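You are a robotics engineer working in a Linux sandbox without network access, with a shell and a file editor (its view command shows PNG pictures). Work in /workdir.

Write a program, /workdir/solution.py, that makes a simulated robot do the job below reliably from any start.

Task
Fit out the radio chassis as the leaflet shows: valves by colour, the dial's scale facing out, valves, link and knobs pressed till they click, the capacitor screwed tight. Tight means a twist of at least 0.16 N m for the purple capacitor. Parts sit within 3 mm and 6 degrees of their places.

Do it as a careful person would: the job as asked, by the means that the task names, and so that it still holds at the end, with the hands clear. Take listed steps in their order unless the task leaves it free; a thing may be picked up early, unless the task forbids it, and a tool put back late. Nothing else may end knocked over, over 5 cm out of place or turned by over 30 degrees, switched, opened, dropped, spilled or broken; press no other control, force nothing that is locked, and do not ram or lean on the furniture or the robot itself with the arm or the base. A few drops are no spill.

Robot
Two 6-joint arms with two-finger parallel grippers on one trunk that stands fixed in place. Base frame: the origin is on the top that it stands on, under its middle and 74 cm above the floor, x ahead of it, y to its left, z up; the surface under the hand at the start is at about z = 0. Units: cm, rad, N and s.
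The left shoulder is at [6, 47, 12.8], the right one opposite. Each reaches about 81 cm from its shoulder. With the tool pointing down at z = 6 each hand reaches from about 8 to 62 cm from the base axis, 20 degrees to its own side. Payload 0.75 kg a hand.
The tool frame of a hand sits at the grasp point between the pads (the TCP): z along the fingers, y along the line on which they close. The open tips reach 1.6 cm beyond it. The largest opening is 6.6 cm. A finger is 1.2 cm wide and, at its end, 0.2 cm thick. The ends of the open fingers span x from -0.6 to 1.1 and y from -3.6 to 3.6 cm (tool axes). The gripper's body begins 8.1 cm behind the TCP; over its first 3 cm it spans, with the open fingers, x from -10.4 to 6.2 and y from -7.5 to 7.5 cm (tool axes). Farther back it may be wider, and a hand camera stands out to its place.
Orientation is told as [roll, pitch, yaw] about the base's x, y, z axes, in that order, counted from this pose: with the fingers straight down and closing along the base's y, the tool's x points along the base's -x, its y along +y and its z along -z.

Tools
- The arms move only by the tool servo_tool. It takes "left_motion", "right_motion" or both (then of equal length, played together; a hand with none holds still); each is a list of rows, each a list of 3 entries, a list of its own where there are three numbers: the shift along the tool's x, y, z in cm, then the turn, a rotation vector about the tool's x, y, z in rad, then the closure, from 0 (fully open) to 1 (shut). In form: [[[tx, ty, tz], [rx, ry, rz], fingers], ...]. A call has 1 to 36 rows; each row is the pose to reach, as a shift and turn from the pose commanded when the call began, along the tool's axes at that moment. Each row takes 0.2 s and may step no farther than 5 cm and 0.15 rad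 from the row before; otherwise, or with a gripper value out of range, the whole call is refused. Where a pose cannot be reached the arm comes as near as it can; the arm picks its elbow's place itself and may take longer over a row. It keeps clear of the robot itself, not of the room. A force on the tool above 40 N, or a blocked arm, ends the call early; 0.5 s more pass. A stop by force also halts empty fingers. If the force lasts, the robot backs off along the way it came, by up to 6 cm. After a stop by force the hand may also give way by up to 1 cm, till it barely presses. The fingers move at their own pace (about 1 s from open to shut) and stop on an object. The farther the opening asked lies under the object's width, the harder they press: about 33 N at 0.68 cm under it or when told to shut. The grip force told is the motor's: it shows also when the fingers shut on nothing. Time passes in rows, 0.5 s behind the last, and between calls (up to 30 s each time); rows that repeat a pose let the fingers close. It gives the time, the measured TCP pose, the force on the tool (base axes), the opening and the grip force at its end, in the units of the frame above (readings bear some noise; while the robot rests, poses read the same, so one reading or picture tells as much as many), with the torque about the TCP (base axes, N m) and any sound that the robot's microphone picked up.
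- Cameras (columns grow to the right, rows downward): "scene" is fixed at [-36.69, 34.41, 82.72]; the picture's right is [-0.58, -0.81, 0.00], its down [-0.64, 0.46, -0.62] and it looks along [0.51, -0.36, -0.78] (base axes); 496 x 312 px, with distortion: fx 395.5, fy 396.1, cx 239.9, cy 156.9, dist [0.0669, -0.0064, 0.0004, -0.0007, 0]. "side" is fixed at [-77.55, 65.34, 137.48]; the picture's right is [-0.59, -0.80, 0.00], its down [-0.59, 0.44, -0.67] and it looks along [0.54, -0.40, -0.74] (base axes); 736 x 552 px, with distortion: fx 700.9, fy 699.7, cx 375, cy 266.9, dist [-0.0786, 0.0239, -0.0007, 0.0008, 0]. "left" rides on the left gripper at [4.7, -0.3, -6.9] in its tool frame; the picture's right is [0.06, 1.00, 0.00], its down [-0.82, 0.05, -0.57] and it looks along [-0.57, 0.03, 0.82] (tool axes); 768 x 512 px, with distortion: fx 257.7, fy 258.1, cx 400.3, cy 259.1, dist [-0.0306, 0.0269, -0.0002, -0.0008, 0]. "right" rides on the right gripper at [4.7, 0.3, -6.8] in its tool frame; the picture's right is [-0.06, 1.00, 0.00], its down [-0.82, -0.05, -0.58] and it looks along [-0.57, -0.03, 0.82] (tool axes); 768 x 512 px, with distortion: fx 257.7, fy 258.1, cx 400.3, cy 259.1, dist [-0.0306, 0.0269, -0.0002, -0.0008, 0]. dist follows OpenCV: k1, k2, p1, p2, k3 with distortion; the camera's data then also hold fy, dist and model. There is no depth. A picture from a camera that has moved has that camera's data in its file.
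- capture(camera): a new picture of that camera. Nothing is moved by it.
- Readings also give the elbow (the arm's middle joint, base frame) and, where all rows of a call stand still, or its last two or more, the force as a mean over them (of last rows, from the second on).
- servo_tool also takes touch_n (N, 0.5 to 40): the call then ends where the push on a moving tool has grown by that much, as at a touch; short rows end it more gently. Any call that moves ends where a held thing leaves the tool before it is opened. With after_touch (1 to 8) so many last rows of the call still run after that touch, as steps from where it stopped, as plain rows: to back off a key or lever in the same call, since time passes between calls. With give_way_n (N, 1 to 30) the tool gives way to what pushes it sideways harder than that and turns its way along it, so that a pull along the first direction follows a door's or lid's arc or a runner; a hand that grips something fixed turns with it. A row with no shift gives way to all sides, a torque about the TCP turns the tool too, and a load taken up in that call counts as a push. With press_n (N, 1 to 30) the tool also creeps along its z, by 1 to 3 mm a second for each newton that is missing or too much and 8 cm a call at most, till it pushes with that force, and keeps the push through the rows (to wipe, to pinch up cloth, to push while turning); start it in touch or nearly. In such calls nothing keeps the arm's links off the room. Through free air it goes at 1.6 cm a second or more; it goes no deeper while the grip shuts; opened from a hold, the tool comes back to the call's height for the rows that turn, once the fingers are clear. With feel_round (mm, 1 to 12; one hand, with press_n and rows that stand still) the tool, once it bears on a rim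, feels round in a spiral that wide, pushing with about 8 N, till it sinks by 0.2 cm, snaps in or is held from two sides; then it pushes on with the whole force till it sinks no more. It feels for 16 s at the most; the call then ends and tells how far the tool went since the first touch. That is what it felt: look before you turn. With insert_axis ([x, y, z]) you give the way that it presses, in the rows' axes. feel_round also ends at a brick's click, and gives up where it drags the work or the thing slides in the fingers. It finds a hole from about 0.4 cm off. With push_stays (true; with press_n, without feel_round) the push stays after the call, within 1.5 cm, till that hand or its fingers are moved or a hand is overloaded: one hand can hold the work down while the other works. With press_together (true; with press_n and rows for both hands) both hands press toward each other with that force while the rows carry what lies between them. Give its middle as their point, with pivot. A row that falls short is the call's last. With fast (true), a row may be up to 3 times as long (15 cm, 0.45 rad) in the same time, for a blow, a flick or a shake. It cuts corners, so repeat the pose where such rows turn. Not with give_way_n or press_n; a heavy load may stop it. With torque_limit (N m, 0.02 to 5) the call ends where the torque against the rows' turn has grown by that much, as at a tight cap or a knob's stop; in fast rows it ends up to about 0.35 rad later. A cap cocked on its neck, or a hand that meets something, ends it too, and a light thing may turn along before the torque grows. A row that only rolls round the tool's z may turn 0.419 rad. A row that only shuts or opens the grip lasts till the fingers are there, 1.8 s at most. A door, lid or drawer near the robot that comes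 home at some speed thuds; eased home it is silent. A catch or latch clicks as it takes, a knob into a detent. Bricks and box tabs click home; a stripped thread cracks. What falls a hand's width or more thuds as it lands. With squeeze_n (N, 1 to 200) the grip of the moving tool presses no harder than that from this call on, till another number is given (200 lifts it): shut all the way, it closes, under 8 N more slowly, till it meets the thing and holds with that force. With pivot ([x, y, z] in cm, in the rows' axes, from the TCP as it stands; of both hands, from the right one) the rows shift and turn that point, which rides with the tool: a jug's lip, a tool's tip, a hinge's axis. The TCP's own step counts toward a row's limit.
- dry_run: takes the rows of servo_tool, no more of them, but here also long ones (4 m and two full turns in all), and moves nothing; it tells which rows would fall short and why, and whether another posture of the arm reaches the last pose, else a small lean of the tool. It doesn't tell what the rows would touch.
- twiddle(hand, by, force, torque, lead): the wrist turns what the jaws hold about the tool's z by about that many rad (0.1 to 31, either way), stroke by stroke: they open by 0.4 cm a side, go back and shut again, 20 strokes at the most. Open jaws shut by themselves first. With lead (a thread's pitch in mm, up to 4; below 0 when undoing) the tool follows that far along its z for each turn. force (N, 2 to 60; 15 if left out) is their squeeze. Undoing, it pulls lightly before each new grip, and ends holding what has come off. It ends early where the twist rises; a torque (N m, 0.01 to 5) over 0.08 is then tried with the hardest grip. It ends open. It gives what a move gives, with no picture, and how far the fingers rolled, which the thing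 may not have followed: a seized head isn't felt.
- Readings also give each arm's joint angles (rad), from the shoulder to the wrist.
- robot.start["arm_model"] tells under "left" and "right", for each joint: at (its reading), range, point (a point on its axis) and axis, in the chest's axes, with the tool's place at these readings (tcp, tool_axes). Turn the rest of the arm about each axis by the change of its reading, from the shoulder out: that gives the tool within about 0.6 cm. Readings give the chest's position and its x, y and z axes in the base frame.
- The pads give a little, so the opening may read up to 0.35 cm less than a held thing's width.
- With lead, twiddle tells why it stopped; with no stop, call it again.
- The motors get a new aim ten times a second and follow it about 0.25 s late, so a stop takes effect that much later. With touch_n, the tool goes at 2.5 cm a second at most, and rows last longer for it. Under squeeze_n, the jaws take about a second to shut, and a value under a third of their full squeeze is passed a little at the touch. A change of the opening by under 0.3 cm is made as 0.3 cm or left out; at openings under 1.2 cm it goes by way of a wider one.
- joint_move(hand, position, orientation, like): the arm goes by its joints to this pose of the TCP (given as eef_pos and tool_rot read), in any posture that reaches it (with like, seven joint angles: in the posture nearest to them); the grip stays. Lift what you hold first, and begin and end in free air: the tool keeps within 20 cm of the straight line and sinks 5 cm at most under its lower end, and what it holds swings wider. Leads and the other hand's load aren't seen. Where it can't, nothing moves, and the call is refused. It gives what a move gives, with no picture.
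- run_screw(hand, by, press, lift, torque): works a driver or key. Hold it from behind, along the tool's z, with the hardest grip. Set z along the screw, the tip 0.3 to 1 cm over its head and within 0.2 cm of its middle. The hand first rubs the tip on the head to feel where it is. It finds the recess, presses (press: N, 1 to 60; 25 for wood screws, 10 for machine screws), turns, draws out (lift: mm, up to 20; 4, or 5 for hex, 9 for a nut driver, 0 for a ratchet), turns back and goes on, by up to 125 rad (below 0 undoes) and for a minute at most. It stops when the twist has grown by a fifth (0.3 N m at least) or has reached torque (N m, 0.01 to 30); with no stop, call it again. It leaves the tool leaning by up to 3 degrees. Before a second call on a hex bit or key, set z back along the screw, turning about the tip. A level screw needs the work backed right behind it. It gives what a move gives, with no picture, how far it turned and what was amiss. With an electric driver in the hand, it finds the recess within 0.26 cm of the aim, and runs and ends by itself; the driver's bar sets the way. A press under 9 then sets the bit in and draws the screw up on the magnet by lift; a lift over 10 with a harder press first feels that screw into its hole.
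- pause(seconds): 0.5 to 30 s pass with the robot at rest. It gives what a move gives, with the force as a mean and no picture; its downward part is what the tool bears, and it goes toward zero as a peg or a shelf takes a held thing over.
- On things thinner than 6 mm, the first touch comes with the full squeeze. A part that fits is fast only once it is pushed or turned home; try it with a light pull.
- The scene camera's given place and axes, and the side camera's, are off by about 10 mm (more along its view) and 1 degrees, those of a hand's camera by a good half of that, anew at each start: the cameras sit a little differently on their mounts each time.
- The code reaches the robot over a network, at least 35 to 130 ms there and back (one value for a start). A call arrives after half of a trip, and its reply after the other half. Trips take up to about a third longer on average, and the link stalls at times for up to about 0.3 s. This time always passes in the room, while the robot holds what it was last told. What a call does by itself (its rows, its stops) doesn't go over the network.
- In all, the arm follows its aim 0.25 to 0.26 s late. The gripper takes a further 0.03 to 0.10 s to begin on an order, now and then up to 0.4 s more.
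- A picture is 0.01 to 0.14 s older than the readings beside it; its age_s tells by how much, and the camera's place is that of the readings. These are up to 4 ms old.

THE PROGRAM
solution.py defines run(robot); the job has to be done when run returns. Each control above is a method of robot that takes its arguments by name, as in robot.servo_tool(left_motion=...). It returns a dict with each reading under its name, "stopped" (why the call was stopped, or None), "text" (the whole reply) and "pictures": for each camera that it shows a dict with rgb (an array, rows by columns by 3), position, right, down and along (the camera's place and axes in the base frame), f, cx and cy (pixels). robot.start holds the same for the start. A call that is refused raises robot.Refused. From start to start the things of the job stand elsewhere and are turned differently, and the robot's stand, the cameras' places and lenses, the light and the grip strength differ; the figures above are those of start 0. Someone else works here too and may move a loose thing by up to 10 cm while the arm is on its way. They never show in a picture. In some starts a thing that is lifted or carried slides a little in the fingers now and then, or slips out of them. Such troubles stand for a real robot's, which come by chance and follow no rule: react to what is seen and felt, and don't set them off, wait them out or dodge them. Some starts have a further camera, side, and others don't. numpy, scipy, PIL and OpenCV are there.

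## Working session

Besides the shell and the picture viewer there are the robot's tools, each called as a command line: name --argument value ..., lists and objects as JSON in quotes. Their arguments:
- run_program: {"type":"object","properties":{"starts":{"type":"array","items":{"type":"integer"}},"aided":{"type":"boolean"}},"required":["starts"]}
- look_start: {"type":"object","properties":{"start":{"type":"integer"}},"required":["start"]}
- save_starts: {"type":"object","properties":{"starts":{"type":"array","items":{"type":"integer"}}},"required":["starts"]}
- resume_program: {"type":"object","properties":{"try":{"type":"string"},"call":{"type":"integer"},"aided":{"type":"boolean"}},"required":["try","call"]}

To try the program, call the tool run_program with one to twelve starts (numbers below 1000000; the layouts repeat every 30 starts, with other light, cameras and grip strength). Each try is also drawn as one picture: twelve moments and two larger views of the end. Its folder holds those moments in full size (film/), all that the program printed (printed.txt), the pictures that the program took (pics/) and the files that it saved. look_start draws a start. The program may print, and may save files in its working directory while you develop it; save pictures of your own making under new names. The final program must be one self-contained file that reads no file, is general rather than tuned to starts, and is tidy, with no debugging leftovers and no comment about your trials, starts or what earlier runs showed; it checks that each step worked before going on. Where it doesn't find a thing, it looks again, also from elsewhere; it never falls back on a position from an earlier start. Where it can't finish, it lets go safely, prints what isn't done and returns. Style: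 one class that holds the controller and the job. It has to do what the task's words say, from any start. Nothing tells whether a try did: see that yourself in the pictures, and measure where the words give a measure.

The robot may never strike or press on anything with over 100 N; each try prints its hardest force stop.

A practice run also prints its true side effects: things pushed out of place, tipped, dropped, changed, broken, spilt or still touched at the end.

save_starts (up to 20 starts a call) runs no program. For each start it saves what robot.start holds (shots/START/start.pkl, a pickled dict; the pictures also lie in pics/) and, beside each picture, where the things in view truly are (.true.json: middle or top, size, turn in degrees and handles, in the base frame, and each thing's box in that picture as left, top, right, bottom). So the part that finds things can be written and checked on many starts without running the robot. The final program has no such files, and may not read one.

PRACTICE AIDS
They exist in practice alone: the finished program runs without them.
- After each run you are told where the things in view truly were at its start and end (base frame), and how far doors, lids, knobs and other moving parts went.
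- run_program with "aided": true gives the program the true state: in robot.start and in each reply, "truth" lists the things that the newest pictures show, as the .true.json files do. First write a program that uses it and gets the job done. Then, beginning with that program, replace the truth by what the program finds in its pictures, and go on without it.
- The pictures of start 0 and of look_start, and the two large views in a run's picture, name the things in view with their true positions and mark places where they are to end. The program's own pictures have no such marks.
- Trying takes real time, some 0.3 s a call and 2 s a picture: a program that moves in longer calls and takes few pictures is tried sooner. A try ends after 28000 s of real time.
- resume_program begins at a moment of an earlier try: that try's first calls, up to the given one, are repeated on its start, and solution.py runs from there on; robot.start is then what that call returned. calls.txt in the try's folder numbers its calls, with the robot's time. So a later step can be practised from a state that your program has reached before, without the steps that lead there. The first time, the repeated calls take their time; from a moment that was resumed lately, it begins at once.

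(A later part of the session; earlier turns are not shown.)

```bash
cd /workdir; cat dev/src/4solid.py dev/src/5arm.py
```

```text
# A block with its foot at pose; its upright edges are rounded by radius, and all edges by bevel.
Solid = namedtuple("Solid", "pose size radius bevel", defaults=(0.0, 0.0))


def block(x, y, size):
    return Solid(upright(x, y, 0), size)


def post(x, y, width, height):
    return Solid(upright(x, y, 0), (width, width, height), width / 2)


def part_solid(name, pose):
    kind = KINDS[name]
    return Solid(pose, (kind.width, kind.length, kind.height), kind.width / 2 * (kind.turns > 4), 1.45 * (name in VALVES))


def on_its_side(name, x, y, yaw):
    """The pose of a part that lies on the table with its top toward yaw."""
    kind = KINDS[name]
    return upright(x, y, kind.width / 2, yaw) @ step((0, 0, 0, 0, np.pi / 2, 0)) @ frame(-kind.height / 2 * UP)


def chassis_solids():
    return [block(0, 0, (19, 32, DECK + 0.2)), block(6.8, -12, (4.6, 6.4, 9.2)), post(*STUD, 1.2, 5.8),
            *(post(*place, 3.2, 5.65) for place in SOCKETS.values()), *(post(*place, 2.4, 9.0) for place in COILS),
            *(post(*place, 1.2, 5.8) for place in SPINDLES),
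            *(block(SLOT[0], SLOT[1] + end, (1.3, 1.4, 7.0)) for end in (-5.9, 5.9))]


def distances(points, solids):
    """For each set of points (sets, points, 3), its least distance to each solid; negative inside."""
    least = np.full((len(points), len(solids)), 9.0)
    low, high = points.min(1), points.max(1)
    for k, (pose, size, radius, bevel) in enumerate(solids):
        middle, half = apply(pose, size[2] / 2 * UP), np.array(size) / 2
        span = abs(pose[:3, :3]) @ half + 2.5
        near = ((low < middle + span) & (high > middle - span)).all(1)
        out = abs((points[near] - middle) @ pose[:3, :3]) - half + (radius, radius, bevel)
        plan = np.hypot(*np.maximum(out[..., :2], 0).T).T + np.minimum(out[..., :2].max(-1), 0) - radius + bevel
        gaps = np.hypot(np.maximum(plan, 0), np.maximum(out[..., 2], 0)) + np.minimum(np.maximum(plan, out[..., 2]), 0)
        least[near, k] = gaps.min(1) - bevel
    return least


def hand_points(gap):
    """Points on the gripper's surface, in the tool's axes."""
    points = []
    for back, side in itertools.product((0, 0.7, 1.5, 2.4, 3.4, 4.5, 5.7, 7, 8.3), (1, -1)):
        outer = gap / 2 + min(0.25 + 0.42 * back, 2.8)
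        across = np.linspace(-0.2 - 0.36 * back, 0.95 + 0.22 * back, 3)
        points += [(x, side * y, 1.6 - back) for x in across for y in (outer, gap / 2)]
    around = np.arange(8) * np.pi / 4
    return np.vstack([points, grid((-2.4, 0, 2.4), np.linspace(-7.5, 7.5, 9), (-8.1,)),
                      grid(np.linspace(-10.4, -4, 4), (-2.5, 0, 2.5), (-8.1,)), grid((-10.4,), (-2.5, 2.5), (-11,)),
                      *(grid((x,), (-2.1, 0, 2.1), (z,)) for x, z in ((4.7, -6.9), (6.4, -5.7), (7.7, -7.6))),
                      *(np.c_[4.5 * np.cos(around), 4.5 * np.sin(around), np.full(8, z)] for z in (-13, -18, -23))])


def part_points(name):
    """Points on a part's surface, in its own axes."""
    kind = KINDS[name]
    if kind.turns > 4:
        plan = circle((0, 0, 0), kind.width / 2, 8)[:, :3]
    else:
        plan = grid((-kind.width / 2, kind.width / 2), np.linspace(-0.5, 0.5, 2 + int(kind.length / 1.6)) * kind.length, [0])
    return np.vstack([plan + share * kind.height * UP for share in (0, 0.5, 1)])


def attitude(pose, shoulder):
    """A tool pose as its place, its fingers' tilt, and its yaw from the line that leads out from the shoulder."""
    tilt = np.cross(-UP, pose[:3, 2]) / np.sinc(np.arccos(np.clip(-pose[2, 2], -1, 1)) / np.pi)
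    ahead, out = (spin(-tilt) @ pose[:3, :3] @ DOWN)[:, 0], pose[:3, 3] - shoulder
    return np.r_[pose[:3, 3], tilt[:2], np.angle(complex(*ahead[:2]) / complex(*out[:2]))]


def from_attitude(values, shoulder):
    yaw = values[5] + np.arctan2(values[1] - shoulder[1], values[0] - shoulder[0])
    return frame(values[:3], spin((*values[3:5], 0)) @ spin((0, 0, yaw)) @ DOWN)


class RadioFitter:
    def __init__(self, robot):
        self.robot = robot
        self.state = robot.start
        self.base = frame((-20, 0, 0))      # the robot's base; set when the chassis is found
        self.arms = {hand: self.new_arm(hand) for hand in ("right", "left")}
        self.parts = []                     # each with name, pose and fitted
        self.fixtures = {}                  # solids that were found by looking
        self.clicked = False

    # ---- the arms' model

    def new_arm(self, hand):
        start = self.robot.start
        model, chest = start["arm_model"][hand], np.array(start["chest position"])
        axes = np.array(model["axis"])[JOINTS]
        left, _, right = np.linalg.svd(np.array(model["tool_axes"]).T)
        arm = SimpleNamespace(hand=hand, side=1 if hand == "left" else -1, at=np.array(model["at"])[JOINTS],
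                              axes=axes / np.linalg.norm(axes, axis=1, keepdims=True),
                              points=np.array(model["point"])[JOINTS] + chest,
                              limits=np.array(model["range"])[JOINTS],
                              tcp=frame(np.array(model["tcp"]) + chest, left @ right),
                              errors=np.zeros(12), camera_shift=np.zeros(6), sightings=[], setbacks=[],
                              local=np.eye(4), lead=np.zeros(6), closure=0.0, post=None,
                              part=None, held=None, taken=None, jolted=False)
        arm.mount = inverse(self.read_pose(arm)) @ develop(start["pictures"][hand]).told
        return arm

    def other(self, arm):
        return self.arms["left" if arm.hand == "right" else "right"]

    def read_pose(self, arm):
        axes = Rotation.from_euler("xyz", self.state[arm.hand + "_tool_rot"]).as_matrix() @ DOWN
        return frame(self.state[arm.hand + "_eef_pos"], axes)

    def joints(self, arm):
        """Joint angles that give the pose as read, which is told more finely than they are."""
        return self.solve(arm, self.read_pose(arm), np.array(self.state[arm.hand + "_joint angles"])[JOINTS])

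    def forward(self, arm, angles):
        """The tool's pose in the base frame, its Jacobian, and the joints' places."""
        pose, axes, points = np.eye(4), [], []
        for axis, point, angle in zip(arm.axes, arm.points, angles - arm.at):
            axes.append(pose[:3, :3] @ axis)
            points.append(apply(pose, point))
            turn = spin(axis * angle)
            pose = pose @ frame(point - turn @ point, turn)
        pose, axes, points = pose @ arm.tcp, np.array(axes), np.array(points)
        return pose, np.r_[np.cross(axes, pose[:3, 3] - points).T, axes.T], points

    def solve(self, arm, goal, angles):
        """Joint angles for a pose in the base frame, or None."""
        for _ in range(25):
            pose, jacobian, _ = self.forward(arm, angles)
            miss = np.r_[goal[:3, 3] - pose[:3, 3], cv2.Rodrigues(goal[:3, :3] @ pose[:3, :3].T)[0].ravel()]
            change = np.linalg.lstsq(jacobian, miss, rcond=1e-5)[0]
            angles = angles + change / max(1, abs(change).max() / 0.5)
            if abs(change).max() < 2e-4:
                return angles
        return None

    def bend(self, arm, angles, errors):
        """How far the true joints lie from their readings: a fixed offset and a sag under gravity."""
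        _, jacobian, points = self.forward(arm, angles)
        lever = np.cross(points[5] - points, -UP) * jacobian[3:].T / 30
        return errors[:6] + lever.sum(1) * np.array([0, errors[6], errors[7], 0, errors[8], 0])

    def true_pose(self, arm, angles, errors=None):
        errors = arm.errors if errors is None else errors
        bent = self.forward(arm, angles + self.bend(arm, angles, errors))[0]
        return arm.local @ shifted(self.base @ bent, errors[9:])

    def where(self, arm):
        return self.true_pose(arm, self.joints(arm))

    def shoulder(self, arm):
        return apply(self.base, arm.points[1]) + arm.errors[9:]

    def angles_for(self, arm, goal, near=None):
        """The joint readings at which the tool truly is at goal, or None if it is out of reach."""
        goal = inverse(self.base) @ shifted(inverse(arm.local) @ goal, -arm.errors[9:])
        if near is None:
            out = goal[:2, 3] - arm.points[0][:2]
            swing = np.arctan2(out[1], out[0]) * arm.axes[0][2]
            roll = swing - heading(goal) * arm.axes[0][2]
            near = np.array([swing, 0.2, 1.4, 0, 1.5, (roll + np.pi) % (2 * np.pi) - np.pi])
        angles = self.solve(arm, goal, near)
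        if angles is None:
            return None
        angles = angles - self.bend(arm, angles, arm.errors)
        return angles if ((angles > arm.limits[:, 0] + 0.03) & (angles < arm.limits[:, 1] - 0.03)).all() else None

    # ---- moving

    def call(self, name, **arguments):
        reply = getattr(self.robot, name)(**arguments)
        if "left_eef_pos" in reply:
            self.state = reply
        for sound in re.findall("snap|pop", str(reply.get("heard"))):
            self.clicked = sound == "snap"
        return reply

    def gap(self, arm):
        return self.state[arm.hand + "_finger_gap"]

    def slack(self, arm, angles):
        """How far a joint's command must lead it to overcome friction, and to bear the arm's weight."""
        points = self.forward(arm, angles)[2]
        out = np.linalg.norm((points[5] - points[1])[:2]) - 30
        return (np.array([2.5, 9.3 + 0.28 * out, 8.7, 3.5, 3.5, 3.0]) * 1e-3,
                np.array([0, -9 - 0.55 * out, -7, 0, -1.5, 0]) * 1e-3)

    def command(self, arm, aims, **options):
        """Sends the joints' aims, row by row, as poses of the tool."""
        before = self.joints(arm)
        origin = previous = self.forward(arm, before + arm.lead + self.slack(arm, before)[1])[0]
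        rows = []
        for aim in aims:
            pose = self.forward(arm, aim + self.slack(arm, aim)[1])[0]
            way = six(inverse(previous) @ pose)
            parts = int(max(np.linalg.norm(way[:3]) / 4.3, np.linalg.norm(way[3:]) / 0.145)) + 1
            rows += [previous @ step(way * (k + 1) / parts) for k in range(parts)]
            previous = pose
        while rows:
            count = next((k for k, pose in enumerate(rows[:36])
                          if np.linalg.norm(six(inverse(origin) @ pose)[3:]) > 2.8), 36)
            batch, rows = rows[:count], rows[count:]
            motion = [[way[:3].tolist(), way[3:].tolist(), arm.closure]
                      for way in (six(inverse(origin) @ pose) for pose in batch)]
            reply = self.call("servo_tool", **{arm.hand + "_motion": motion}, **options)
            origin = batch[-1]
            if reply["stopped"]:
                arm.lead = -self.slack(arm, self.joints(arm))[1]
                return reply
        arm.lead = aims[-1] - self.joints(arm)
        return reply

    def play(self, arm, path, free=True, **options):
        """Follows joint angles, leading each joint that has to move by its friction."""
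        last = self.joints(arm)
        sense, aims = np.clip(arm.lead / self.slack(arm, last)[0], -1, 1), []
        for angles in path:
            moving = abs(angles - last) > 8e-4
            sense, last = np.where(moving, np.sign(angles - last), sense), np.where(moving, angles, last)
            band = self.slack(arm, last)[0]
            aims.append(last + sense * band)
        reply = self.command(arm, aims, **options)
        if free:
            arm.lead = np.clip(arm.lead, -band, band)
        return reply

    def push(self, arm, pose, force, at):
        """Presses down on a point with the tool at pose, by winding up the soft joints."""
        angles = self.angles_for(arm, pose, self.joints(arm))
        load = self.load(arm, angles, -force * UP, at)
        aim = angles + load + np.clip(load / 0.003, -1, 1) * self.slack(arm, angles)[0]
        return self.command(arm, [(self.joints(arm) + arm.lead + aim) / 2, aim])

    def rest(self, arm):
        """Takes the load off the joints without moving the tool."""
        angles = self.joints(arm)
        return self.command(arm, [angles + arm.lead / 2, angles + 0.4 * np.clip(arm.lead, -0.01, 0.01)])

    def load(self, arm, angles, force, at):
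        """How far the joints must be led for the tool to exert a force at a point."""
        pose, jacobian, _ = self.forward(arm, angles)
        lever = at - self.true_pose(arm, angles)[:3, 3]
        return np.r_[force, np.cross(lever, force)] @ jacobian / STIFFNESS

    def straight(self, arm, start, goal, angles, stride):
        way = np.r_[goal[:3, 3] - start[:3, 3], six(goal @ inverse(start))[3:]]
        count = int(max(np.linalg.norm(way[:3]) / stride, np.linalg.norm(way[3:]) / 0.1)) + 1
        path = []
        for share in np.arange(1, count + 1) / count:
            pose = frame(start[:3, 3] + share * way[:3], spin(share * way[3:]) @ start[:3, :3])
            angles = self.angles_for(arm, pose, angles)
            if angles is None:
                raise Trouble("the way is out of reach")
            path.append(angles)
        return path

    def move(self, arm, *goals, stride=1.5, **options):
        """Goes through the goals on straight lines."""
        start, path = self.where(arm), [self.joints(arm)]
        for goal in goals:
            path += self.straight(arm, start, goal, path[-1], stride)
            start = goal
        return self.play(arm, path[1:], **options)

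    def settle(self, arm, goal, within=0.07, tries=4):
        for _ in range(tries):
            miss = six(inverse(goal) @ self.where(arm))
            if np.linalg.norm(miss[:2]) < within and abs(miss[2]) < 2 * within and abs(miss[3:]).max() < within / 6:
                return
            self.move(arm, goal)

    def grip(self, arm, gap, **options):
        arm.closure = float(np.clip(1 - gap / OPEN, 0, 1))
        aim = self.joints(arm) + arm.lead
        stopped = self.call("servo_tool", **{arm.hand + "_motion": [[[0, 0, 0], [0, 0, 0], arm.closure]] * 2},
                            **options)["stopped"]
        arm.lead = -self.slack(arm, aim)[1] if stopped else aim - self.joints(arm)
```

```bash
cd /workdir; cat dev/src/6plan.py dev/src/7see.py
```

```text
    # ---- planning

    def solids(self, without=None):
        """All that a hand must keep clear of."""
        x, y = self.base[:2, 3]
        own = [post(x, y, 10.6, 6.5), post(x, y, 7.6, 13), Solid(frame((x, y, 10), spin((0, -0.35, 0))), (5, 5, 50), 2.5)]
        for arm in self.arms.values():
            own += [post(*self.shoulder(arm)[:2], 20, 2), post(*self.shoulder(arm)[:2], 13, 16)]
        return [Solid(upright(0, 0, -9), (300, 300, 9)), *chassis_solids(), *own, *self.fixtures.values(),
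                *(part_solid(part.name, part.pose) for part in self.parts if part is not without)]

    def headroom(self, arm, pose):
        """How far the tool can rise before the arm is stretched out; negative if it is out of reach."""
        out = apply(pose, WRIST) - self.shoulder(arm)
        return np.sqrt(max(REACH ** 2 - out[0] ** 2 - out[1] ** 2, 0)) - out[2]

    def route(self, arm, start, goal, angles, body, solids):
        """Joint angles for a way up, across and down that is as low as the things around allow, or None."""
        shoulder = self.shoulder(arm)
        first, last = attitude(start, shoulder), attitude(goal, shoulder)
        count = int(max(np.linalg.norm((last - first)[:3]) / 2.5, abs(last - first)[3:].max() / 0.11)) + 2
        stages = np.linspace(first, last, count)
        out = stages[:, :2] - shoulder[:2]
        radius = np.linalg.norm(out, axis=1, keepdims=True)
        stages[:, :2] = shoulder[:2] + out * np.maximum(1, min(radius[0], radius[-1]) / radius)
        level = [from_attitude(stage, shoulder) for stage in stages]
        room = np.array([self.headroom(arm, pose) for pose in level])
        points, best = np.array([apply(pose, body) for pose in level]), (0.4, None)
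        for height in np.arange(stages[:, 2].min(), 32, 1.5):
            rises = np.maximum(np.minimum(height - stages[:, 2], room), 0)
            clear = distances(points + rises[:, None, None] * UP, solids).min()
            if clear > best[0] + 0.05:
                best = (clear, rises)
            if clear > 1.6:
                break
        if best[1] is None:
            return None
        poses = [shifted(pose, rise * UP) for pose, rise in zip(level, best[1])]
        poses, path = [start, poses[0], *poses, poses[-1], goal], [angles]
        try:
            for here, there in zip(poses, poses[1:]):
                path += self.straight(arm, here, there, path[-1], 3)
        except Trouble:
            return None
        return path[1:]

    def passes(self, arm, path):
        """Asks the robot whether it can follow a path without meeting itself."""
        origin = inverse(self.read_pose(arm))
        ways = [six(origin @ self.forward(arm, angles)[0]) for angles in path[::-1][::len(path) // 30 + 1][::-1]]
        motion = [[way[:3].tolist(), way[3:].tolist(), arm.closure] for way in ways]
        return "every row is in reach" in self.call("dry_run", **{arm.hand + "_motion": motion})

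    def body(self, arm):
        points = hand_points(self.gap(arm))
        return points if arm.part is None else np.vstack([points, apply(arm.held, part_points(arm.part.name))])

    def travel(self, arm, goal):
        """Takes the hand, with what it holds, over everything to goal."""
        arm.local, arm.post = np.eye(4), None
        path = self.route(arm, self.where(arm), goal, self.joints(arm), self.body(arm), self.solids(arm.part))
        if path is None:
            raise Trouble("there is no free way")
        stopped = self.play(arm, path)["stopped"]
        if stopped or np.linalg.norm((self.where(arm) - goal)[:3, 3]) > 1.5:
            raise Trouble(stopped or "the arm did not get there")

    def park(self, arm):
        if arm.post == "watching" and self.other(arm).part is None:
            self.park(self.other(arm))
        if arm.post != "parked":
            self.travel(arm, self.base @ tool((24, arm.side * 44, 24)))
            arm.post = "parked"

    def watch(self, arm):
        """Has a free hand face the dial's place, since the hand that holds the dial sees it only edgewise."""
        with contextlib.suppress(Trouble):
            self.grip(arm, OPEN)
            self.travel(arm, tool((-22, SLOT[1] + 9 * arm.side, 11), -0.5 * arm.side, 0.55))
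            arm.post = "watching"

    def grasps(self, part, final):
        """The tool's poses in a part's axes at which it can be held, each with its cost."""
        name, kind = part.name, KINDS[part.name]
        if name == "capacitor" and final:
            yield 0, tool((0, 0, kind.hold + PAD[2]))
            return
        for lean, yaw in itertools.product(STEEP if lying(part.pose) else kind.leans,
                                           (np.pi / 2, -np.pi / 2) if name == "dial" else (0,)):
            cost = abs(lean) * (6 if lean < 0 and name != "knob" else 1.5) + 4 * lean ** 2 + 3 * (yaw < 0)
            yield 4 + 3 * final if lying(part.pose) else cost, tool((0, -np.sign(yaw), kind.hold), yaw, lean) @ inverse(frame(PAD))

    def stations(self, arm, name, pose, grasp, rise, solids, seated):
        """The ways round in which a hand can come down on a part at pose, each with its cost."""
        kind, found = KINDS[name], []
        turned = [pose @ upright(0, 0, 0, 2 * np.pi * k / kind.turns) for k in range(kind.turns)]
        turned = [each for each in turned if self.headroom(arm, each @ grasp) > rise
                  and abs((each @ grasp)[2, 1]) < 0.13 and (each @ grasp)[2, 2] < -0.4]
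        if not turned:
            return []
        body = hand_points(kind.width + PLAY)
        swept = np.vstack([apply(grasp, body) + lift * UP for lift in np.arange(0, rise, 2.5)])
        for each, clear in zip(turned, distances(np.array([apply(each, swept) for each in turned]), solids)):
            angles = self.angles_for(arm, each @ grasp) if clear.min() > 0.25 else None
            if angles is not None and abs(angles[5]) < 2.85:
                stretch = np.linalg.norm(apply(each @ grasp, WRIST) + rise * UP - self.shoulder(arm))
                cost = (3 * np.maximum(1.5 - clear[1:], 0) ** 2).sum() + (max(stretch - 53, 0) / 4) ** 2
                cost += 0.5 * abs(angles[3]) + 0.1 * abs(angles[5]) + 20 * max(0.6 - angles[4], 0) * (grasp[2, 2] > -0.72)
                for setback in arm.setbacks:
                    cost += 3 * np.exp(-((six(inverse(setback) @ each @ grasp) / np.repeat((8, 0.4), 3)) ** 2).sum())
                if seated:
                    cost += 2 * max(1 - self.marks_in_view(arm, shifted(each @ grasp, (kind.hover - kind.seat) * UP), kind.gap) / 90, 0)
                found.append(SimpleNamespace(cost=cost, pose=each, angles=angles, failures=0))
        return found

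    def plans(self, part, seat, final=True):
        """The ways for one hand to bring a part to a seat, cheapest first."""
        kind, others, plans = KINDS[part.name], self.solids(part), []
        lift, hover = max(kind.height - kind.hold + 3, 5), kind.hover if final else seat[2, 3] + 2.8
        for arm, (cost, grasp) in itertools.product(self.arms.values(), self.grasps(part, final)):
            if plans and cost > min(plan.cost for plan in plans) + 3:
                continue
            picks = self.stations(arm, part.name, part.pose, grasp, lift, others, False)
            places = picks and self.stations(arm, part.name, seat, grasp, max(hover - seat[2, 3], lift), others, True)
            plans += [SimpleNamespace(cost=cost + pick.cost + place.cost, arm=arm, part=part, grasp=grasp, lift=lift,
                                      pick=pick, place=place, hover=hover, final=final)
                      for pick, place in itertools.product(picks, places)]
        return sorted(plans, key=lambda plan: plan.cost)

    def feasible(self, plan, margin):
        """Tries a plan's whole way in thought, a margin beyond the part, and marks the end of it that fails."""
        arm, part, grasp, seat = plan.arm, plan.part, plan.grasp, plan.place.pose
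        if plan.pick.failures > 2 or plan.place.failures > 2:
            return False
        self.park(self.other(arm))
        above = shifted(plan.pick.pose @ grasp, plan.lift * UP)
        hand = hand_points(KINDS[part.name].width + PLAY)
        there = self.route(arm, self.where(arm), above, self.joints(arm), hand, self.solids())
        inward = (self.shoulder(arm) - above[:3, 3]) * (1, 1, 0)
        beyond = self.angles_for(arm, shifted(plan.pick.pose @ grasp, margin * (0.5 * inward / np.linalg.norm(inward) - UP)))
        if there is None or beyond is None or not self.passes(arm, there + [beyond]):
            plan.pick.failures += 3
            return False
        laden = np.vstack([hand, apply(inverse(grasp), part_points(part.name))])
        over = shifted(seat @ grasp, (plan.hover - seat[2, 3]) * UP)
        back = self.route(arm, above, over, there[-1], laden, self.solids(part))
        plan.pick.failures += 1
        plan.place.failures += 1
        return back is not None and self.passes(arm, there + back + [plan.place.angles])

    def spots(self, part, laid):
        """Free places where a part can be stood for a new grip or, if it lies, be laid another way round."""
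        table = grid((-6, 2, 10), np.sign(part.pose[1, 3]) * np.array([22, 29, 36])) if lying(part.pose) else []
        if laid:
            spots = [on_its_side(part.name, x, y, yaw) for x, y in table for yaw in np.arange(6) * np.pi / 3]
        else:
            spots = ([upright(x, y, DECK) for x, y in FREE_SPOTS if part.name in ("can", "capacitor")]
                     + [upright(x, y, 0) for x, y in table if part.name not in SOCKETS])
        points, others = part_points(part.name), self.solids(part)
        return [spot for spot in spots if distances(apply(spot, points)[None] + UP, others).min() > 0.5]

    def detours(self, part, seat, laid):
        """Plans that bring a part to a spot, each with the cost of going on from there."""
        was, plans = part.pose, []
        for spot in self.spots(part, laid):
            part.pose = spot
            onward = self.plans(part, seat)
            if not onward and lying(was):
                onward = self.plans(part, upright(*spot[:2, 3], 0) if laid else spot, False)
            part.pose = was
            for plan in onward and self.plans(part, spot, False):
                plan.cost += onward[0].cost + (1.5 if onward[0].final else 6)
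                plans.append(plan)
        return plans

    def options(self, parts, seat):
        """Plans from best to worst: straight to the seat or, if that is awkward, to a spot for a new grip."""
        plans = sorted((plan for part in parts for plan in self.plans(part, seat)), key=lambda plan: plan.cost)
        yield from (plan for plan in plans if plan.cost <= 3)
        plans = [plan for plan in plans if plan.cost > 3]
        for laid in (False, True):
            plans += [plan for part in parts for plan in self.detours(part, seat, laid)]
            yield from sorted(plans, key=lambda plan: plan.cost)
            plans = []

    def choose(self, name, seat):
        """The best plan that works for a loose part of a kind."""
        parts = [part for part in self.parts if part.name == name and not part.fitted]
        for margin in (1.2, 0):
            for plan in self.options(parts, seat):
                if self.feasible(plan, margin):
                    plan.pick, plan.seat = plan.pick.pose, plan.place.pose
                    return plan
        for part in parts:
            self.lose(part)
        raise Lost(f"no hand can bring the {name} to its place" if parts else f"no {name} is in sight")
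    # ---- seeing

    def snap(self, arm):
        """A picture from the hand's camera, with that camera's pose as the arm's model gives it."""
        picture = develop(self.call("capture", camera=arm.hand)["pictures"][arm.hand])
        near = self.joints(arm)
        picture.angles = self.solve(arm, picture.told @ inverse(arm.mount), near)
        picture.arm, picture.gap = arm, self.gap(arm)
        picture.whole = picture.clear
        self.aim(picture)
        arm.picture = picture
        return picture

    def camera(self, arm):
        return arm.mount @ step(arm.camera_shift)

    def finger_mask(self, picture, gap):
        """Which pixels of a hand's picture the fingers leave free."""
        free = picture.whole.copy()
        for side in (1, -1):
            corners = np.vstack([FINGER, [[-3.5, 12, -7.5], [2.6, 12, -5.5]]]) + (0, gap / 2, 0)
            outline = pixels(picture, apply(inverse(self.camera(picture.arm)), corners * (1, side, 1))).astype(np.int32)
            cv2.fillPoly(free, [outline], 0)
            cv2.polylines(free, [outline], True, 0, 5)
        return free

    def aim(self, picture):
        picture.pose = self.true_pose(picture.arm, picture.angles) @ self.camera(picture.arm)
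        picture.clear = self.finger_mask(picture, picture.gap)

    def marks_in_view(self, arm, pose, gap):
        """How many points of the chassis's outline the camera would see with the tool at pose."""
        camera = pose @ self.camera(arm)
        at = pixels(arm.picture, apply(inverse(camera), chassis_outline(camera[:3, 3])[:, :3]))
        return int(sample(self.finger_mask(arm.picture, gap), at).sum())

    def sight_chassis(self, picture, slack=1.0):
        """Corrects the picture's pose by the chassis's rings, and keeps it for the arm's calibration."""
        guess = picture.pose
        pivot = picture.pose @ inverse(self.camera(picture.arm))
        fit = fit_outline(picture, chassis_outline, lambda v: inverse(pivot @ step(v) @ inverse(pivot) @ guess),
                          slack * np.array([0.15, 0.15, 0.15, 0.006, 0.006, 0.006]),
                          (6, 4, 3, 2, 2) if slack < 2 else (14, 10, 6, 4, 3, 2, 2))
        if fit.hits < 25 or fit.share < 0.2:
            return False
        picture.pose = pivot @ step(fit.values) @ inverse(pivot) @ guess
        wobble = np.diag(np.array([0.05, 0.05, 0.05, 0.002, 0.002, 0.002]) ** 2)
        doubt = np.linalg.inv(fit.information + np.diag([1, 1, 1, 400, 400, 400]) * 0.1) + wobble
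        picture.arm.sightings.append((picture.angles, picture.pose, np.linalg.cholesky(np.linalg.inv(doubt)).T))
        picture.fit = fit
        return True

    def calibrate(self, arm, rounds=3):
        """Fits the arm's errors to all its sightings of the chassis."""
        back = inverse(self.camera(arm))
        spread = np.array([0.02, 0.012, 0.012, 0.04, 0.03, 0.07, 0.004, 0.004, 0.004, 0.6, 0.6, 0.15])

        def misses(errors):
            return np.array([weight @ six(inverse(pose @ back) @ self.true_pose(arm, angles, errors))
                             for angles, pose, weight in arm.sightings])

        miss = misses(arm.errors)
        slopes = np.stack([misses(arm.errors + 0.01 * e) - miss for e in np.diag(spread)], -1) * 100
        for _ in range(rounds):
            change = np.zeros(12)
            for _ in range(8):
                trust = (1 + ((miss + slopes @ change) ** 2).sum(1) / 30) ** -0.5
                rows, wanted = (slopes * trust[:, None, None]).reshape(-1, 12), (miss * trust[:, None]).ravel()
                change = -np.linalg.solve(rows.T @ rows + np.eye(12), rows.T @ wanted + arm.errors / spread)
            arm.errors = arm.errors + change * spread
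            miss = misses(arm.errors)
        return np.linalg.norm(miss, axis=1)

    def calibrate_camera(self, arm, pictures):
        """Finds the camera's true place on the hand from the outline of the open fingers."""
        mean = SimpleNamespace(**vars(pictures[0]))
        mean.rgb, mean.clear = np.mean([picture.rgb for picture in pictures], 0), mean.whole
        rows = finger_outline(mean.gap)
        shifts = grid(np.arange(-1.6, 1.7, 0.1), np.arange(-1.6, 1.7, 0.1), np.arange(-2.4, 2.5, 0.15))
        points = apply(inverse(arm.mount), rows[:, :3])
        inward = np.cross(rows[:, 3:6] @ arm.mount[:3, :3], points)
        inward *= 0.1 / np.linalg.norm(inward, axis=1, keepdims=True)
        logs = np.log(mean.rgb @ LUMA + 8).astype(np.float32)
        inside, outside = (sample(logs, pixels(mean, points + k * inward - shifts[:, None])) for k in (1, -1))
        first = np.r_[shifts[np.minimum(outside - inside, 0.8).sum(1).argmax()], 0, 0, 0]
        fit = fit_outline(mean, lambda eye: rows, lambda v: inverse(arm.mount @ step(first + v)),
                          [0.5, 0.5, 0.5, 0.005, 0.005, 0.005])
        if fit.share < 0.5:
            raise Trouble("the fingers are not seen")
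        arm.camera_shift = first + fit.values

    def find_chassis(self, picture):
        """Searches the picture for the row of coloured rings; gives how the chassis lies from its guess."""
        rows = np.vstack([circle((*place, DECK), 2.35, 10, RING_STEPS[name]) for name, place in SOCKETS.items()])
        inward = 0.45 * np.cross(UP, rows[:, 3:6])
        logs, places = np.log(picture.rgb + 8), grid(np.arange(-12, 12, 0.5), np.arange(-18, 18, 0.5), [0])
        best = (0, None)
        for yaw, rise in itertools.product(np.arange(-0.24, 0.25, 0.04), (-1, 0, 1)):
            turned = upright(0, 0, rise, yaw)
            inner, outer = (pixels(picture, apply(inverse(picture.pose), apply(turned, rows[:, :3] + k * inward)
                                                  + places[:, None])) for k in (1, -1))
            miss = np.linalg.norm(sample(logs, inner) - sample(logs, outer) - rows[:, 6:9], axis=2)
            match = np.clip(0.7 - miss / np.linalg.norm(rows[:, 6:9], axis=1), 0, 1) * sample(picture.clear, inner)
            score = np.sqrt(match.reshape(len(places), len(SOCKETS), -1).mean(2)).mean(1)
            if score.max() > best[0]:
                best = (score.max(), shifted(turned, places[score.argmax()]))
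        return best[1] if best[0] > 0.3 else None

    def learn_arm(self, arm, first):
        """Looks at the chassis from several sides, to learn where it stands and how the arm errs."""
        self.park(self.other(arm))
        side, pictures = arm.side, [develop(self.robot.start["pictures"][arm.hand])]
        pictures[0].whole, pictures[0].gap = pictures[0].clear, self.robot.start[arm.hand + "_finger_gap"]
        for x, y in ((18, 12), (24, 20), (14, 4), (26, 6)):
            self.travel(arm, self.base @ tool((x, side * y, 23), 0, -0.25))
            pictures.append(self.snap(arm))
            found = self.find_chassis(pictures[-1])
            if found is not None:
                break
        else:
            raise Trouble("the chassis is not found")
        if first:
            self.base = inverse(frame(found[:3, 3] * (1, 1, 0))) @ self.base
            found = frame(found[:3, 3] * UP, found[:3, :3])
            self.aim(pictures[-1])
        pictures[-1].pose = inverse(found) @ pictures[-1].pose
        self.sight_chassis(pictures[-1], 10)
        self.calibrate_camera(arm, pictures)
        self.calibrate(arm)
        middle = self.base[1, 3]
        for x, y, z, yaw, lean in ((-3, 16, 17, -0.7, -0.1), (2, 5, 16, 0.6, -0.2), (-2, 3, 14, 0, 0.1),
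                                   (3, 12, 22, -1.2, -0.1), (-1, 22, 19, -0.3, -0.35)):
            self.travel(arm, tool((x, side * y + middle * (0.6 if side * middle > 0 else 0), z), side * yaw, lean))
            pictures.append(self.snap(arm))
            if self.sight_chassis(pictures[-1], 5):
                self.calibrate(arm)
        self.calibrate_camera(arm, pictures)
        if len(arm.sightings) < 3:
            raise Trouble("the chassis is seen too seldom to calibrate the arm")
        self.calibrate(arm)
        return pictures[1:]
```

```bash
cd /workdir; cat dev/src/8find.py dev/src/9job.py
```

```text
    def refer(self, picture):
        """Lets the arm go by the chassis as this picture shows it, until it next travels."""
        guess = picture.pose
        picture.clear = picture.clear.copy()
        for part in self.parts:
            pose = next((self.where(arm) @ arm.held for arm in self.arms.values() if arm.part is part), part.pose)
            corners = apply(inverse(guess) @ pose, part_points(part.name) * (1.15, 1.15, 1))
            if corners[:, 2].min() > 0.5:
                cv2.fillConvexPoly(picture.clear, cv2.convexHull(pixels(picture, corners).astype(np.int32)), 0)
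        seen = self.sight_chassis(picture, 1.9)
        picture.arm.local = picture.pose @ inverse(guess) @ picture.arm.local
        picture.clear = self.finger_mask(picture, picture.gap)
        return seen

    def survey(self, arm, round_=0):
        """Pictures of an arm's side of the table; each round looks from elsewhere."""
        self.park(self.other(arm))
        pictures = []
        for x, y in ((27, 30), (22, 41), (15, 27), (6, 25)):
            yaw, higher = arm.side * (0, -0.6, 0.5)[round_ % 3], 2 * (round_ % 3)
            with contextlib.suppress(Trouble):
                self.travel(arm, self.base @ tool((x + higher, arm.side * (y - higher), 22 + higher), yaw, -0.2))
                pictures.append(self.snap(arm))
        return pictures

    def area(self, xs, ys):
        return np.array([xs, ys]) + self.base[:2, 3:]

    def missing(self, name):
        return sum(step_name == name for step_name, _ in STEPS) - sum(part.name == name for part in self.parts)

    def vacant(self, name, pose):
        """Whether a part could be at pose, given all that is known to be elsewhere."""
        middle = apply(pose, KINDS[name].height / 2 * UP)
        return distances(middle[None, None], self.solids()[1:]).min() > 0.4 * KINDS[name].width

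    def seek(self, pictures, name, fallen):
        """Adds the missing parts of a kind that the pictures show; with fallen, also those that lie on their side."""
        paint, height, foot = SIGNS[name]
        yaws = {"can": np.arange(6) * np.pi / 12, "dial": np.arange(96) * np.pi / 48}.get(name, [0])
        ways = [([upright(0, 0, foot, yaw) for yaw in yaws], (paint, height))]
        if fallen and name != "dial":
            off_middle = frame(max(KINDS[name].height / 2 - height + foot, 0) * UP)
            ways.append(([on_its_side(name, 0, 0, yaw) @ off_middle for yaw in np.arange(48) * np.pi / 24],
                         ("copper" if name == "shield" else paint, 0.9 * KINDS[name].width)))
        found = []
        for rests, key in ways:
            for score, pose in search(pictures, name, rests, key, 0.33, self.area((-8, 45), (-56, 56))):
                views = [picture for picture in pictures if in_view(picture, name, pose) > 0.7]
                if score > 0.12 and views and self.vacant(name, pose):
                    pose, rating = max((relocate(picture, name, pose, 1.2) for picture in views), key=lambda each: each[1])
                    if rating > 0.24:
                        found.append((min(score, 0.55) + rating, shifted(pose, (rests[0] - pose)[2, 3] * UP)))
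        for merit, pose in sorted(found, key=lambda each: -each[0]):
            if self.missing(name) and merit > 0.5 and self.vacant(name, pose):
                self.parts.append(SimpleNamespace(name=name, pose=pose, fitted=False))

    def seek_leaflet(self, pictures):
        rests = [upright(0, 0, 0, yaw) for yaw in np.arange(-0.5, 0.51, 0.04)]
        score, pose = next(search(pictures, "leaflet", rests, ("paper", 6), 1, self.area((28, 48), (-30, 30))))
        if score > 0.4:
            self.fixtures["leaflet"] = Solid(pose @ LEANING @ frame((0.5, 0, 0)), (1, 42, 30))

    def take_stock(self, pictures, fallen=False):
        if "leaflet" not in self.fixtures:
            self.seek_leaflet(pictures)
        for name in SIGNS:
            if self.missing(name):
                self.seek(pictures, name, fallen)
        for part in self.parts:
            if part.name == "dial":
                self.fixtures.setdefault("dial block", Solid(shifted(part.pose, -part.pose[2, 3] * UP), (4.5, 14.5, 2)))
        plugs = [part.pose[:2, 3] for part in self.parts if part.name in SOCKETS]
        if len(plugs) == len(SOCKETS):
            middle, size, degrees = cv2.minAreaRect(np.float32(plugs))
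            self.fixtures.setdefault("valve block", Solid(upright(*middle, 0, np.radians(degrees)), (*np.add(size, 6), 1.4)))

    def get_ready(self):
        """Calibrates both arms and finds all parts, looking again while some are missing."""
        pictures = []
        for hand in ("right", "left"):
            self.learn_arm(self.arms[hand], hand == "right")
            pictures += self.survey(self.arms[hand])
        self.take_stock(pictures)
        for round_ in (1, 2):
            if any(map(self.missing, SIGNS)) or "leaflet" not in self.fixtures:
                self.take_stock([picture for arm in self.arms.values() for picture in self.survey(arm, round_)])

    def look_around(self, name, plan, round_):
        """Looks for a part that is missing, first on the side where it was last."""
        arms = sorted(self.arms.values(), key=lambda arm: plan is None or arm is not plan.arm)
        for arm in arms:
            if self.missing(name):
                self.take_stock(self.survey(arm, round_), fallen=True)

    def lose(self, part):
        self.parts = [other for other in self.parts if other is not part]
        return Lost(f"the {part.name} is not where it was")

    def sight_held(self, picture):
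        """Notes how the held part has moved in the fingers, and whether it is still there."""
        arm, here = picture.arm, self.where(picture.arm)
        name, kind, pose = arm.part.name, KINDS[arm.part.name], here @ arm.held
        if self.gap(arm) < 0.6 * kind.gap:
            raise Lost(f"the {name} has slipped out")
        pivot = frame(apply(here, PAD), spin((0, 0, heading(here))))
        if name == "dial":
            arm.held = inverse(here) @ self.sight_dial(picture, pose, pivot)
            return
        shifts = grid(np.arange(-0.16, 0.17, 0.08), [0], np.arange(-2, 0.21, 0.06) + (here @ arm.taken - pose)[2, 3])
        spread = [0.1, 0.07, 0.1, 0.008, 0.015, 0.01 if kind.turns <= 4 else 1e-5]
        found, rating = locate(picture, name, pose, pivot, spread, shifts, margin=0.08)
        if rating < (SEEN if arm.jolted else 0.15):
            tilted = locate(picture, name, pose, pivot, spread, shifts, grid([0], np.arange(-0.4, 0.41, 0.08), [0]))
            found, rating = tilted if tilted[1] > rating + 0.1 else (found, rating)
        if rating > FAINT:
            arm.held = inverse(here) @ found

    def sight_dial(self, picture, pose, pivot):
        """The held dial's pose: within its plane as the watching hand sees it, and across as its own hand does."""
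        watcher = self.other(picture.arm)
        if watcher.post == "watching":
            view = self.snap(watcher)
            self.refer(view)
            found, rating = locate(view, "dial", pose, pivot, [0.2, 1e-3, 0.2, 1e-5, 0.03, 1e-5],
                                   grid(np.arange(-1.2, 1.3, 0.15), [0], np.arange(-1.95, 0.8, 0.15)),
                                   grid([0], np.arange(-12, 13) * 0.03, [0]), 0.03)
            pose = found if rating > FAINT else pose
        found, rating = locate(picture, "dial", pose, pivot, [1e-3, 0.1, 1e-3, 0.006, 1e-5, 0.02],
                               grid([0], np.arange(-0.2, 0.21, 0.02), [0]), grid([0], [0], np.arange(-3, 4) * 0.01), 0.03)
        return found if rating > FAINT else pose

    def is_home(self, arm, part):
        """Looks at a part that was let go. Where it plainly sits too high or askew, notes that."""
        picture, seat = self.snap(arm), part.pose
        self.refer(picture)
        shifts = grid(np.arange(-0.4, 0.41, 0.1), np.arange(-0.4, 0.41, 0.1), np.arange(-0.2, 3, 0.15))
        spread = [0.1, 0.1, 0.1, 1e-5, 1e-5, 0.05 if KINDS[part.name].turns <= 4 else 1e-5]
        pose, rating = locate(picture, part.name, seat, seat, spread, shifts, margin=0.1)
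        if rating < 0.12 and not self.clicked:
            raise self.lose(part)
        points = part_points(part.name)
        if rating < SEEN or abs(apply(pose, points) - apply(seat, points)).max() < 0.5:
            return True
        part.pose = pose
        return False

    # ---- handling parts

    def checked(self, reply):
        if reply["stopped"]:
            raise Trouble(reply["stopped"])

    def take(self, plan):
        """Looks at the part from close by, comes down round it, looks again, grips it and lifts it."""
        arm, part, kind = plan.arm, plan.part, KINDS[plan.part.name]
        self.grip(arm, kind.width + PLAY)
        self.travel(arm, shifted(plan.pick @ plan.grasp, plan.lift * UP))
        for _ in range(4):
            pose, rating = relocate(self.snap(arm), part.name, plan.pick, 1.2)
            miss = np.linalg.norm((pose - plan.pick)[:2, 3])
            if rating < (SEEN if miss > 0.6 else FAINT):
                raise self.lose(part)
            part.pose = plan.pick = pose
            if miss < 0.4:
                break
            self.checked(self.move(arm, shifted(pose @ plan.grasp, plan.lift * UP)))
        goal = plan.pick @ plan.grasp
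        self.checked(self.move(arm, shifted(goal, plan.lift * UP), shifted(goal, 0.2 * UP), stride=1, touch_n=22))
        self.settle(arm, goal, 0.1)
        if np.linalg.norm((self.where(arm) - goal)[:3, 3]) > 0.6:
            raise Trouble(f"the hand does not get down to the {part.name}")
        pose, rating = relocate(self.snap(arm), part.name, plan.pick, 0.45)
        if rating > FAINT:
            part.pose = plan.pick = pose
        self.settle(arm, plan.pick @ plan.grasp, 0.1)
        held = inverse(self.where(arm)) @ plan.pick
        self.grip(arm, 0, squeeze_n=200)
        if abs(self.gap(arm) - kind.gap) > (0.2 if part.name == "dial" else 0.5):
            raise self.lose(part)
        held[1, 3] = 0
        arm.part, arm.held, arm.taken, arm.jolted = part, held, held, False
        self.checked(self.move(arm, shifted(self.where(arm), 2 * UP), stride=0.5))
        self.checked(self.move(arm, shifted(plan.pick @ plan.grasp, plan.lift * UP)))
        self.sight_held(self.snap(arm))

    def carrying(self, arm, foot, height):
        """The tool's pose that has the held part upright over foot, at a height."""
        return shifted(foot, (height - foot[2, 3]) * UP) @ inverse(arm.held)

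    def align(self, arm, foot, height):
        """Brings the held part over foot, going by what the camera shows of the part and the chassis."""
        for look in range(4):
            picture = self.snap(arm)
            self.refer(picture)
            self.sight_held(picture)
            miss = np.linalg.norm((self.where(arm) @ arm.held - foot)[:2, 3])
            self.settle(arm, self.carrying(arm, foot, height), 0.05)
            if look and miss < 0.15:
                return

    def foot_height(self, arm):
        return (self.where(arm) @ arm.held)[2, 3]

    def sink(self, arm, foot, height):
        """Lowers the held part in short steps. Tells whether it got down without being caught."""
        start = self.foot_height(arm)
        for level in np.linspace(start, height, int(abs(start - height) / 1.1) + 2)[1:]:
            self.checked(self.move(arm, self.carrying(arm, foot, level), stride=0.3, free=False))
            if self.foot_height(arm) > level + 0.35:
                return False
        return True

    def press(self, arm, foot, force):
        pose = self.carrying(arm, foot, self.foot_height(arm))
        return self.push(arm, pose, force, (pose @ arm.held)[:3, 3])

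    def seat(self, arm, foot, plan, firmly):
        """Lowers the held part onto foot and presses it home, but not hard while it seems to stand on a rim."""
        spring, self.clicked = KINDS[plan.part.name].spring, False
        self.align(arm, foot, plan.hover)
        if not plan.final:
            self.sink(arm, foot, foot[2, 3] - 0.6)
            self.press(arm, foot, 3)
            return self.foot_height(arm) < foot[2, 3] + 0.9
        if not self.sink(arm, foot, spring or foot[2, 3] + 0.2):
            return False
        for force in (8, 13, 17, 21, 25, 29) if spring else ():
            above = self.foot_height(arm) - foot[2, 3]
            amiss = force > 13 and (above < -0.3 or above > 0.68 and not firmly)
            if self.clicked or amiss or self.press(arm, foot, force)["stopped"]:
                break
        self.press(arm, foot, 4)
        return self.clicked if spring else self.foot_height(arm) < foot[2, 3] + 0.45

    def slot_in(self, arm, foot, plan):
        """Lets the dial's near end into its post first and draws it up to that post's back, then levels it."""
        near = np.sign(self.shoulder(arm)[1] - foot[1, 3])
        loose, snug, level = (foot @ frame((0, near * shift, 0), spin((-tilt * near, 0, 0)))
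                              for shift, tilt in ((-0.35, 0.16), (0.25, 0.16), (0.27, 0)))

        def corners_under(height):
            self.sight_held(self.snap(arm))
            return apply(self.where(arm) @ arm.held, [(0, -6, 0), (0, 6, 0)])[:, 2].max() < height

        self.align(arm, loose, plan.hover)
        if not self.sink(arm, loose, 6.9):
            return False
        self.settle(arm, self.carrying(arm, snug, 6.9), 0.1, 2)
        self.checked(self.move(arm, self.carrying(arm, level, 5.8), stride=0.2, free=False))
        if not corners_under(6.7):
            return False
        self.checked(self.move(arm, self.carrying(arm, foot, 5.3), self.carrying(arm, foot, 4.4), stride=0.2, free=False))
        for force in (8, 4):
            self.press(arm, foot, force)
        return corners_under(5.2)

    def roll(self, arm, angles, end, force=0, **options):
        """Turns the wrist alone, with the other joints at angles and pressing down with force."""
        turns = np.linspace(self.joints(arm)[5], end, int(abs(end - self.joints(arm)[5]) / 0.14) + 2)[1:]
        if not force:
            return self.play(arm, [np.r_[angles[:5], turn] for turn in turns])
        load = self.load(arm, angles, -force * UP, np.array([*STUD, DECK]))
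        aim = angles + load + np.clip(load / 0.003, -1, 1) * self.slack(arm, angles)[0]
        return self.command(arm, [np.r_[aim[:5], turn] for turn in turns], **options)

    def screw(self, arm):
        """Runs the capacitor down with a light grip, then tightens it in small steps with the hardest."""
        kind, here = KINDS["capacitor"], self.where(arm)
        angles = self.angles_for(arm, tool((*STUD, here[2, 3]), heading(here)), self.joints(arm))
        clockwise = -np.sign(self.forward(arm, angles)[1][5, 5])

        def regrip(turn, squeeze):
            self.rest(arm)
            self.grip(arm, kind.width + PLAY)
            self.roll(arm, angles, turn)
            self.settle(arm, self.true_pose(arm, np.r_[angles[:5], turn]))
            self.grip(arm, 0, squeeze_n=squeeze)
            if abs(self.gap(arm) - kind.gap) > 0.4:
                raise Lost("the capacitor is not in the fingers")

        for _ in range(9):
            if self.roll(arm, angles, 2.8 * clockwise, 4, torque_limit=0.1)["stopped"]:
                regrip(-0.5 * clockwise, 200)
                twists = []
                while len(twists) < 16 and max(twists, default=0) < 0.36:
                    reply = self.command(arm, [self.joints(arm) + arm.lead + (0, 0, 0, 0, 0, 0.03 * clockwise)])
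                    twists.append(reply[arm.hand + "_moment"][2])
                if max(twists) >= 0.36 or np.mean(twists[-4:]) > 0.24:
                    self.rest(arm)
                    return
            regrip(-2.8 * clockwise, 10)
        raise Trouble("the capacitor does not tighten")

    def release(self, arm, foot):
        """Opens the fingers and rises clear of the part, which stays at foot."""
        part, kind = arm.part, KINDS[arm.part.name]
        self.grip(arm, kind.width + PLAY)
        part.pose, arm.part = foot, None
        self.rise(arm, kind.height - kind.hold + 3)

    def rise(self, arm, by):
        here = self.where(arm)
        self.move(arm, shifted(here, min(by, self.headroom(arm, here) + 1) * UP), stride=1)

    def put(self, plan):
        """Brings the held part to its seat, feeling round for the way in if it is caught."""
        arm, part, watcher = plan.arm, plan.part, self.other(plan.arm)
        if part.name == "dial":
            self.watch(watcher)
        self.travel(arm, self.carrying(arm, plan.seat, plan.hover + 0.6))
        for attempt, shift in enumerate([0, 0, *(0.25 * np.exp(2.4j * np.arange(5)))]):
            foot = shifted(plan.seat, (shift.real, shift.imag, 0))
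            if self.slot_in(arm, foot, plan) if part.name == "dial" else self.seat(arm, foot, plan, attempt % 3 == 1):
                break
            arm.jolted = attempt > 0
            self.checked(self.move(arm, shifted(self.where(arm), (plan.hover - self.foot_height(arm)) * UP), stride=0.5))
        else:
            raise Trouble(f"the {part.name} does not go in")
        rest = plan.seat
        if part.name == "capacitor" and plan.final:
            self.screw(arm)
            rest = shifted(rest, -0.4 * UP)
        self.release(arm, rest)
        part.fitted = (plan.final and self.is_home(watcher if watcher.post == "watching" else arm, part)
                       and (self.clicked or not KINDS[part.name].spring))

    def let_go(self, plan):
        """Frees a hand after trouble: what it still holds is set down where it came from, or else right below."""
        arm, kind = plan.arm, KINDS[plan.part.name]
        if arm.part is not None and self.gap(arm) > 0.6 * kind.gap and arm.closure == 1:
            with contextlib.suppress(Trouble):
                self.travel(arm, self.carrying(arm, plan.pick, plan.pick[2, 3] + plan.lift))
                self.sight_held(self.snap(arm))
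                self.settle(arm, self.carrying(arm, plan.pick, plan.pick[2, 3] + 2.5))
            here = self.where(arm)
            self.move(arm, shifted(here, (plan.pick[2, 3] - self.foot_height(arm)) * UP), stride=0.4, touch_n=14)
            self.release(arm, self.where(arm) @ arm.held)
        else:
            if arm.part is not None:
                self.lose(arm.part)
            arm.part = None
            self.grip(arm, kind.width + PLAY)
            self.rise(arm, 5)

    # ---- the job

    def fit(self, name, place):
        """Puts a part of a kind into its place, trying again after trouble."""
        reason = None
        for attempt in range(10):
            plan = None
            try:
                plan = self.choose(name, upright(*place, KINDS[name].seat))
                self.take(plan)
                self.put(plan)
                if plan.part.fitted:
                    return
                if plan.final:
                    raise Trouble(f"the {name} is not home")
            except Trouble as trouble:
                reason = trouble
                if plan is not None:
                    plan.arm.setbacks.append(self.where(plan.arm))
                    self.let_go(plan)
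                self.look_around(name, plan, attempt)
        raise reason or Trouble(f"the {name} does not get to its place")

    def work(self):
        steps = list(STEPS)
        try:
            self.get_ready()
            while steps:
                self.fit(*steps[0])
                del steps[0]
        except (Trouble, self.robot.Refused) as trouble:
            print(f"Stopped: {trouble}. Not fitted: {', '.join(name for name, _ in steps)}.")
        else:
            print("The chassis is fitted out.")
        for arm in self.arms.values():
            with contextlib.suppress(Trouble, self.robot.Refused):
                self.park(arm)


def run(robot):
    RadioFitter(robot).work()
```

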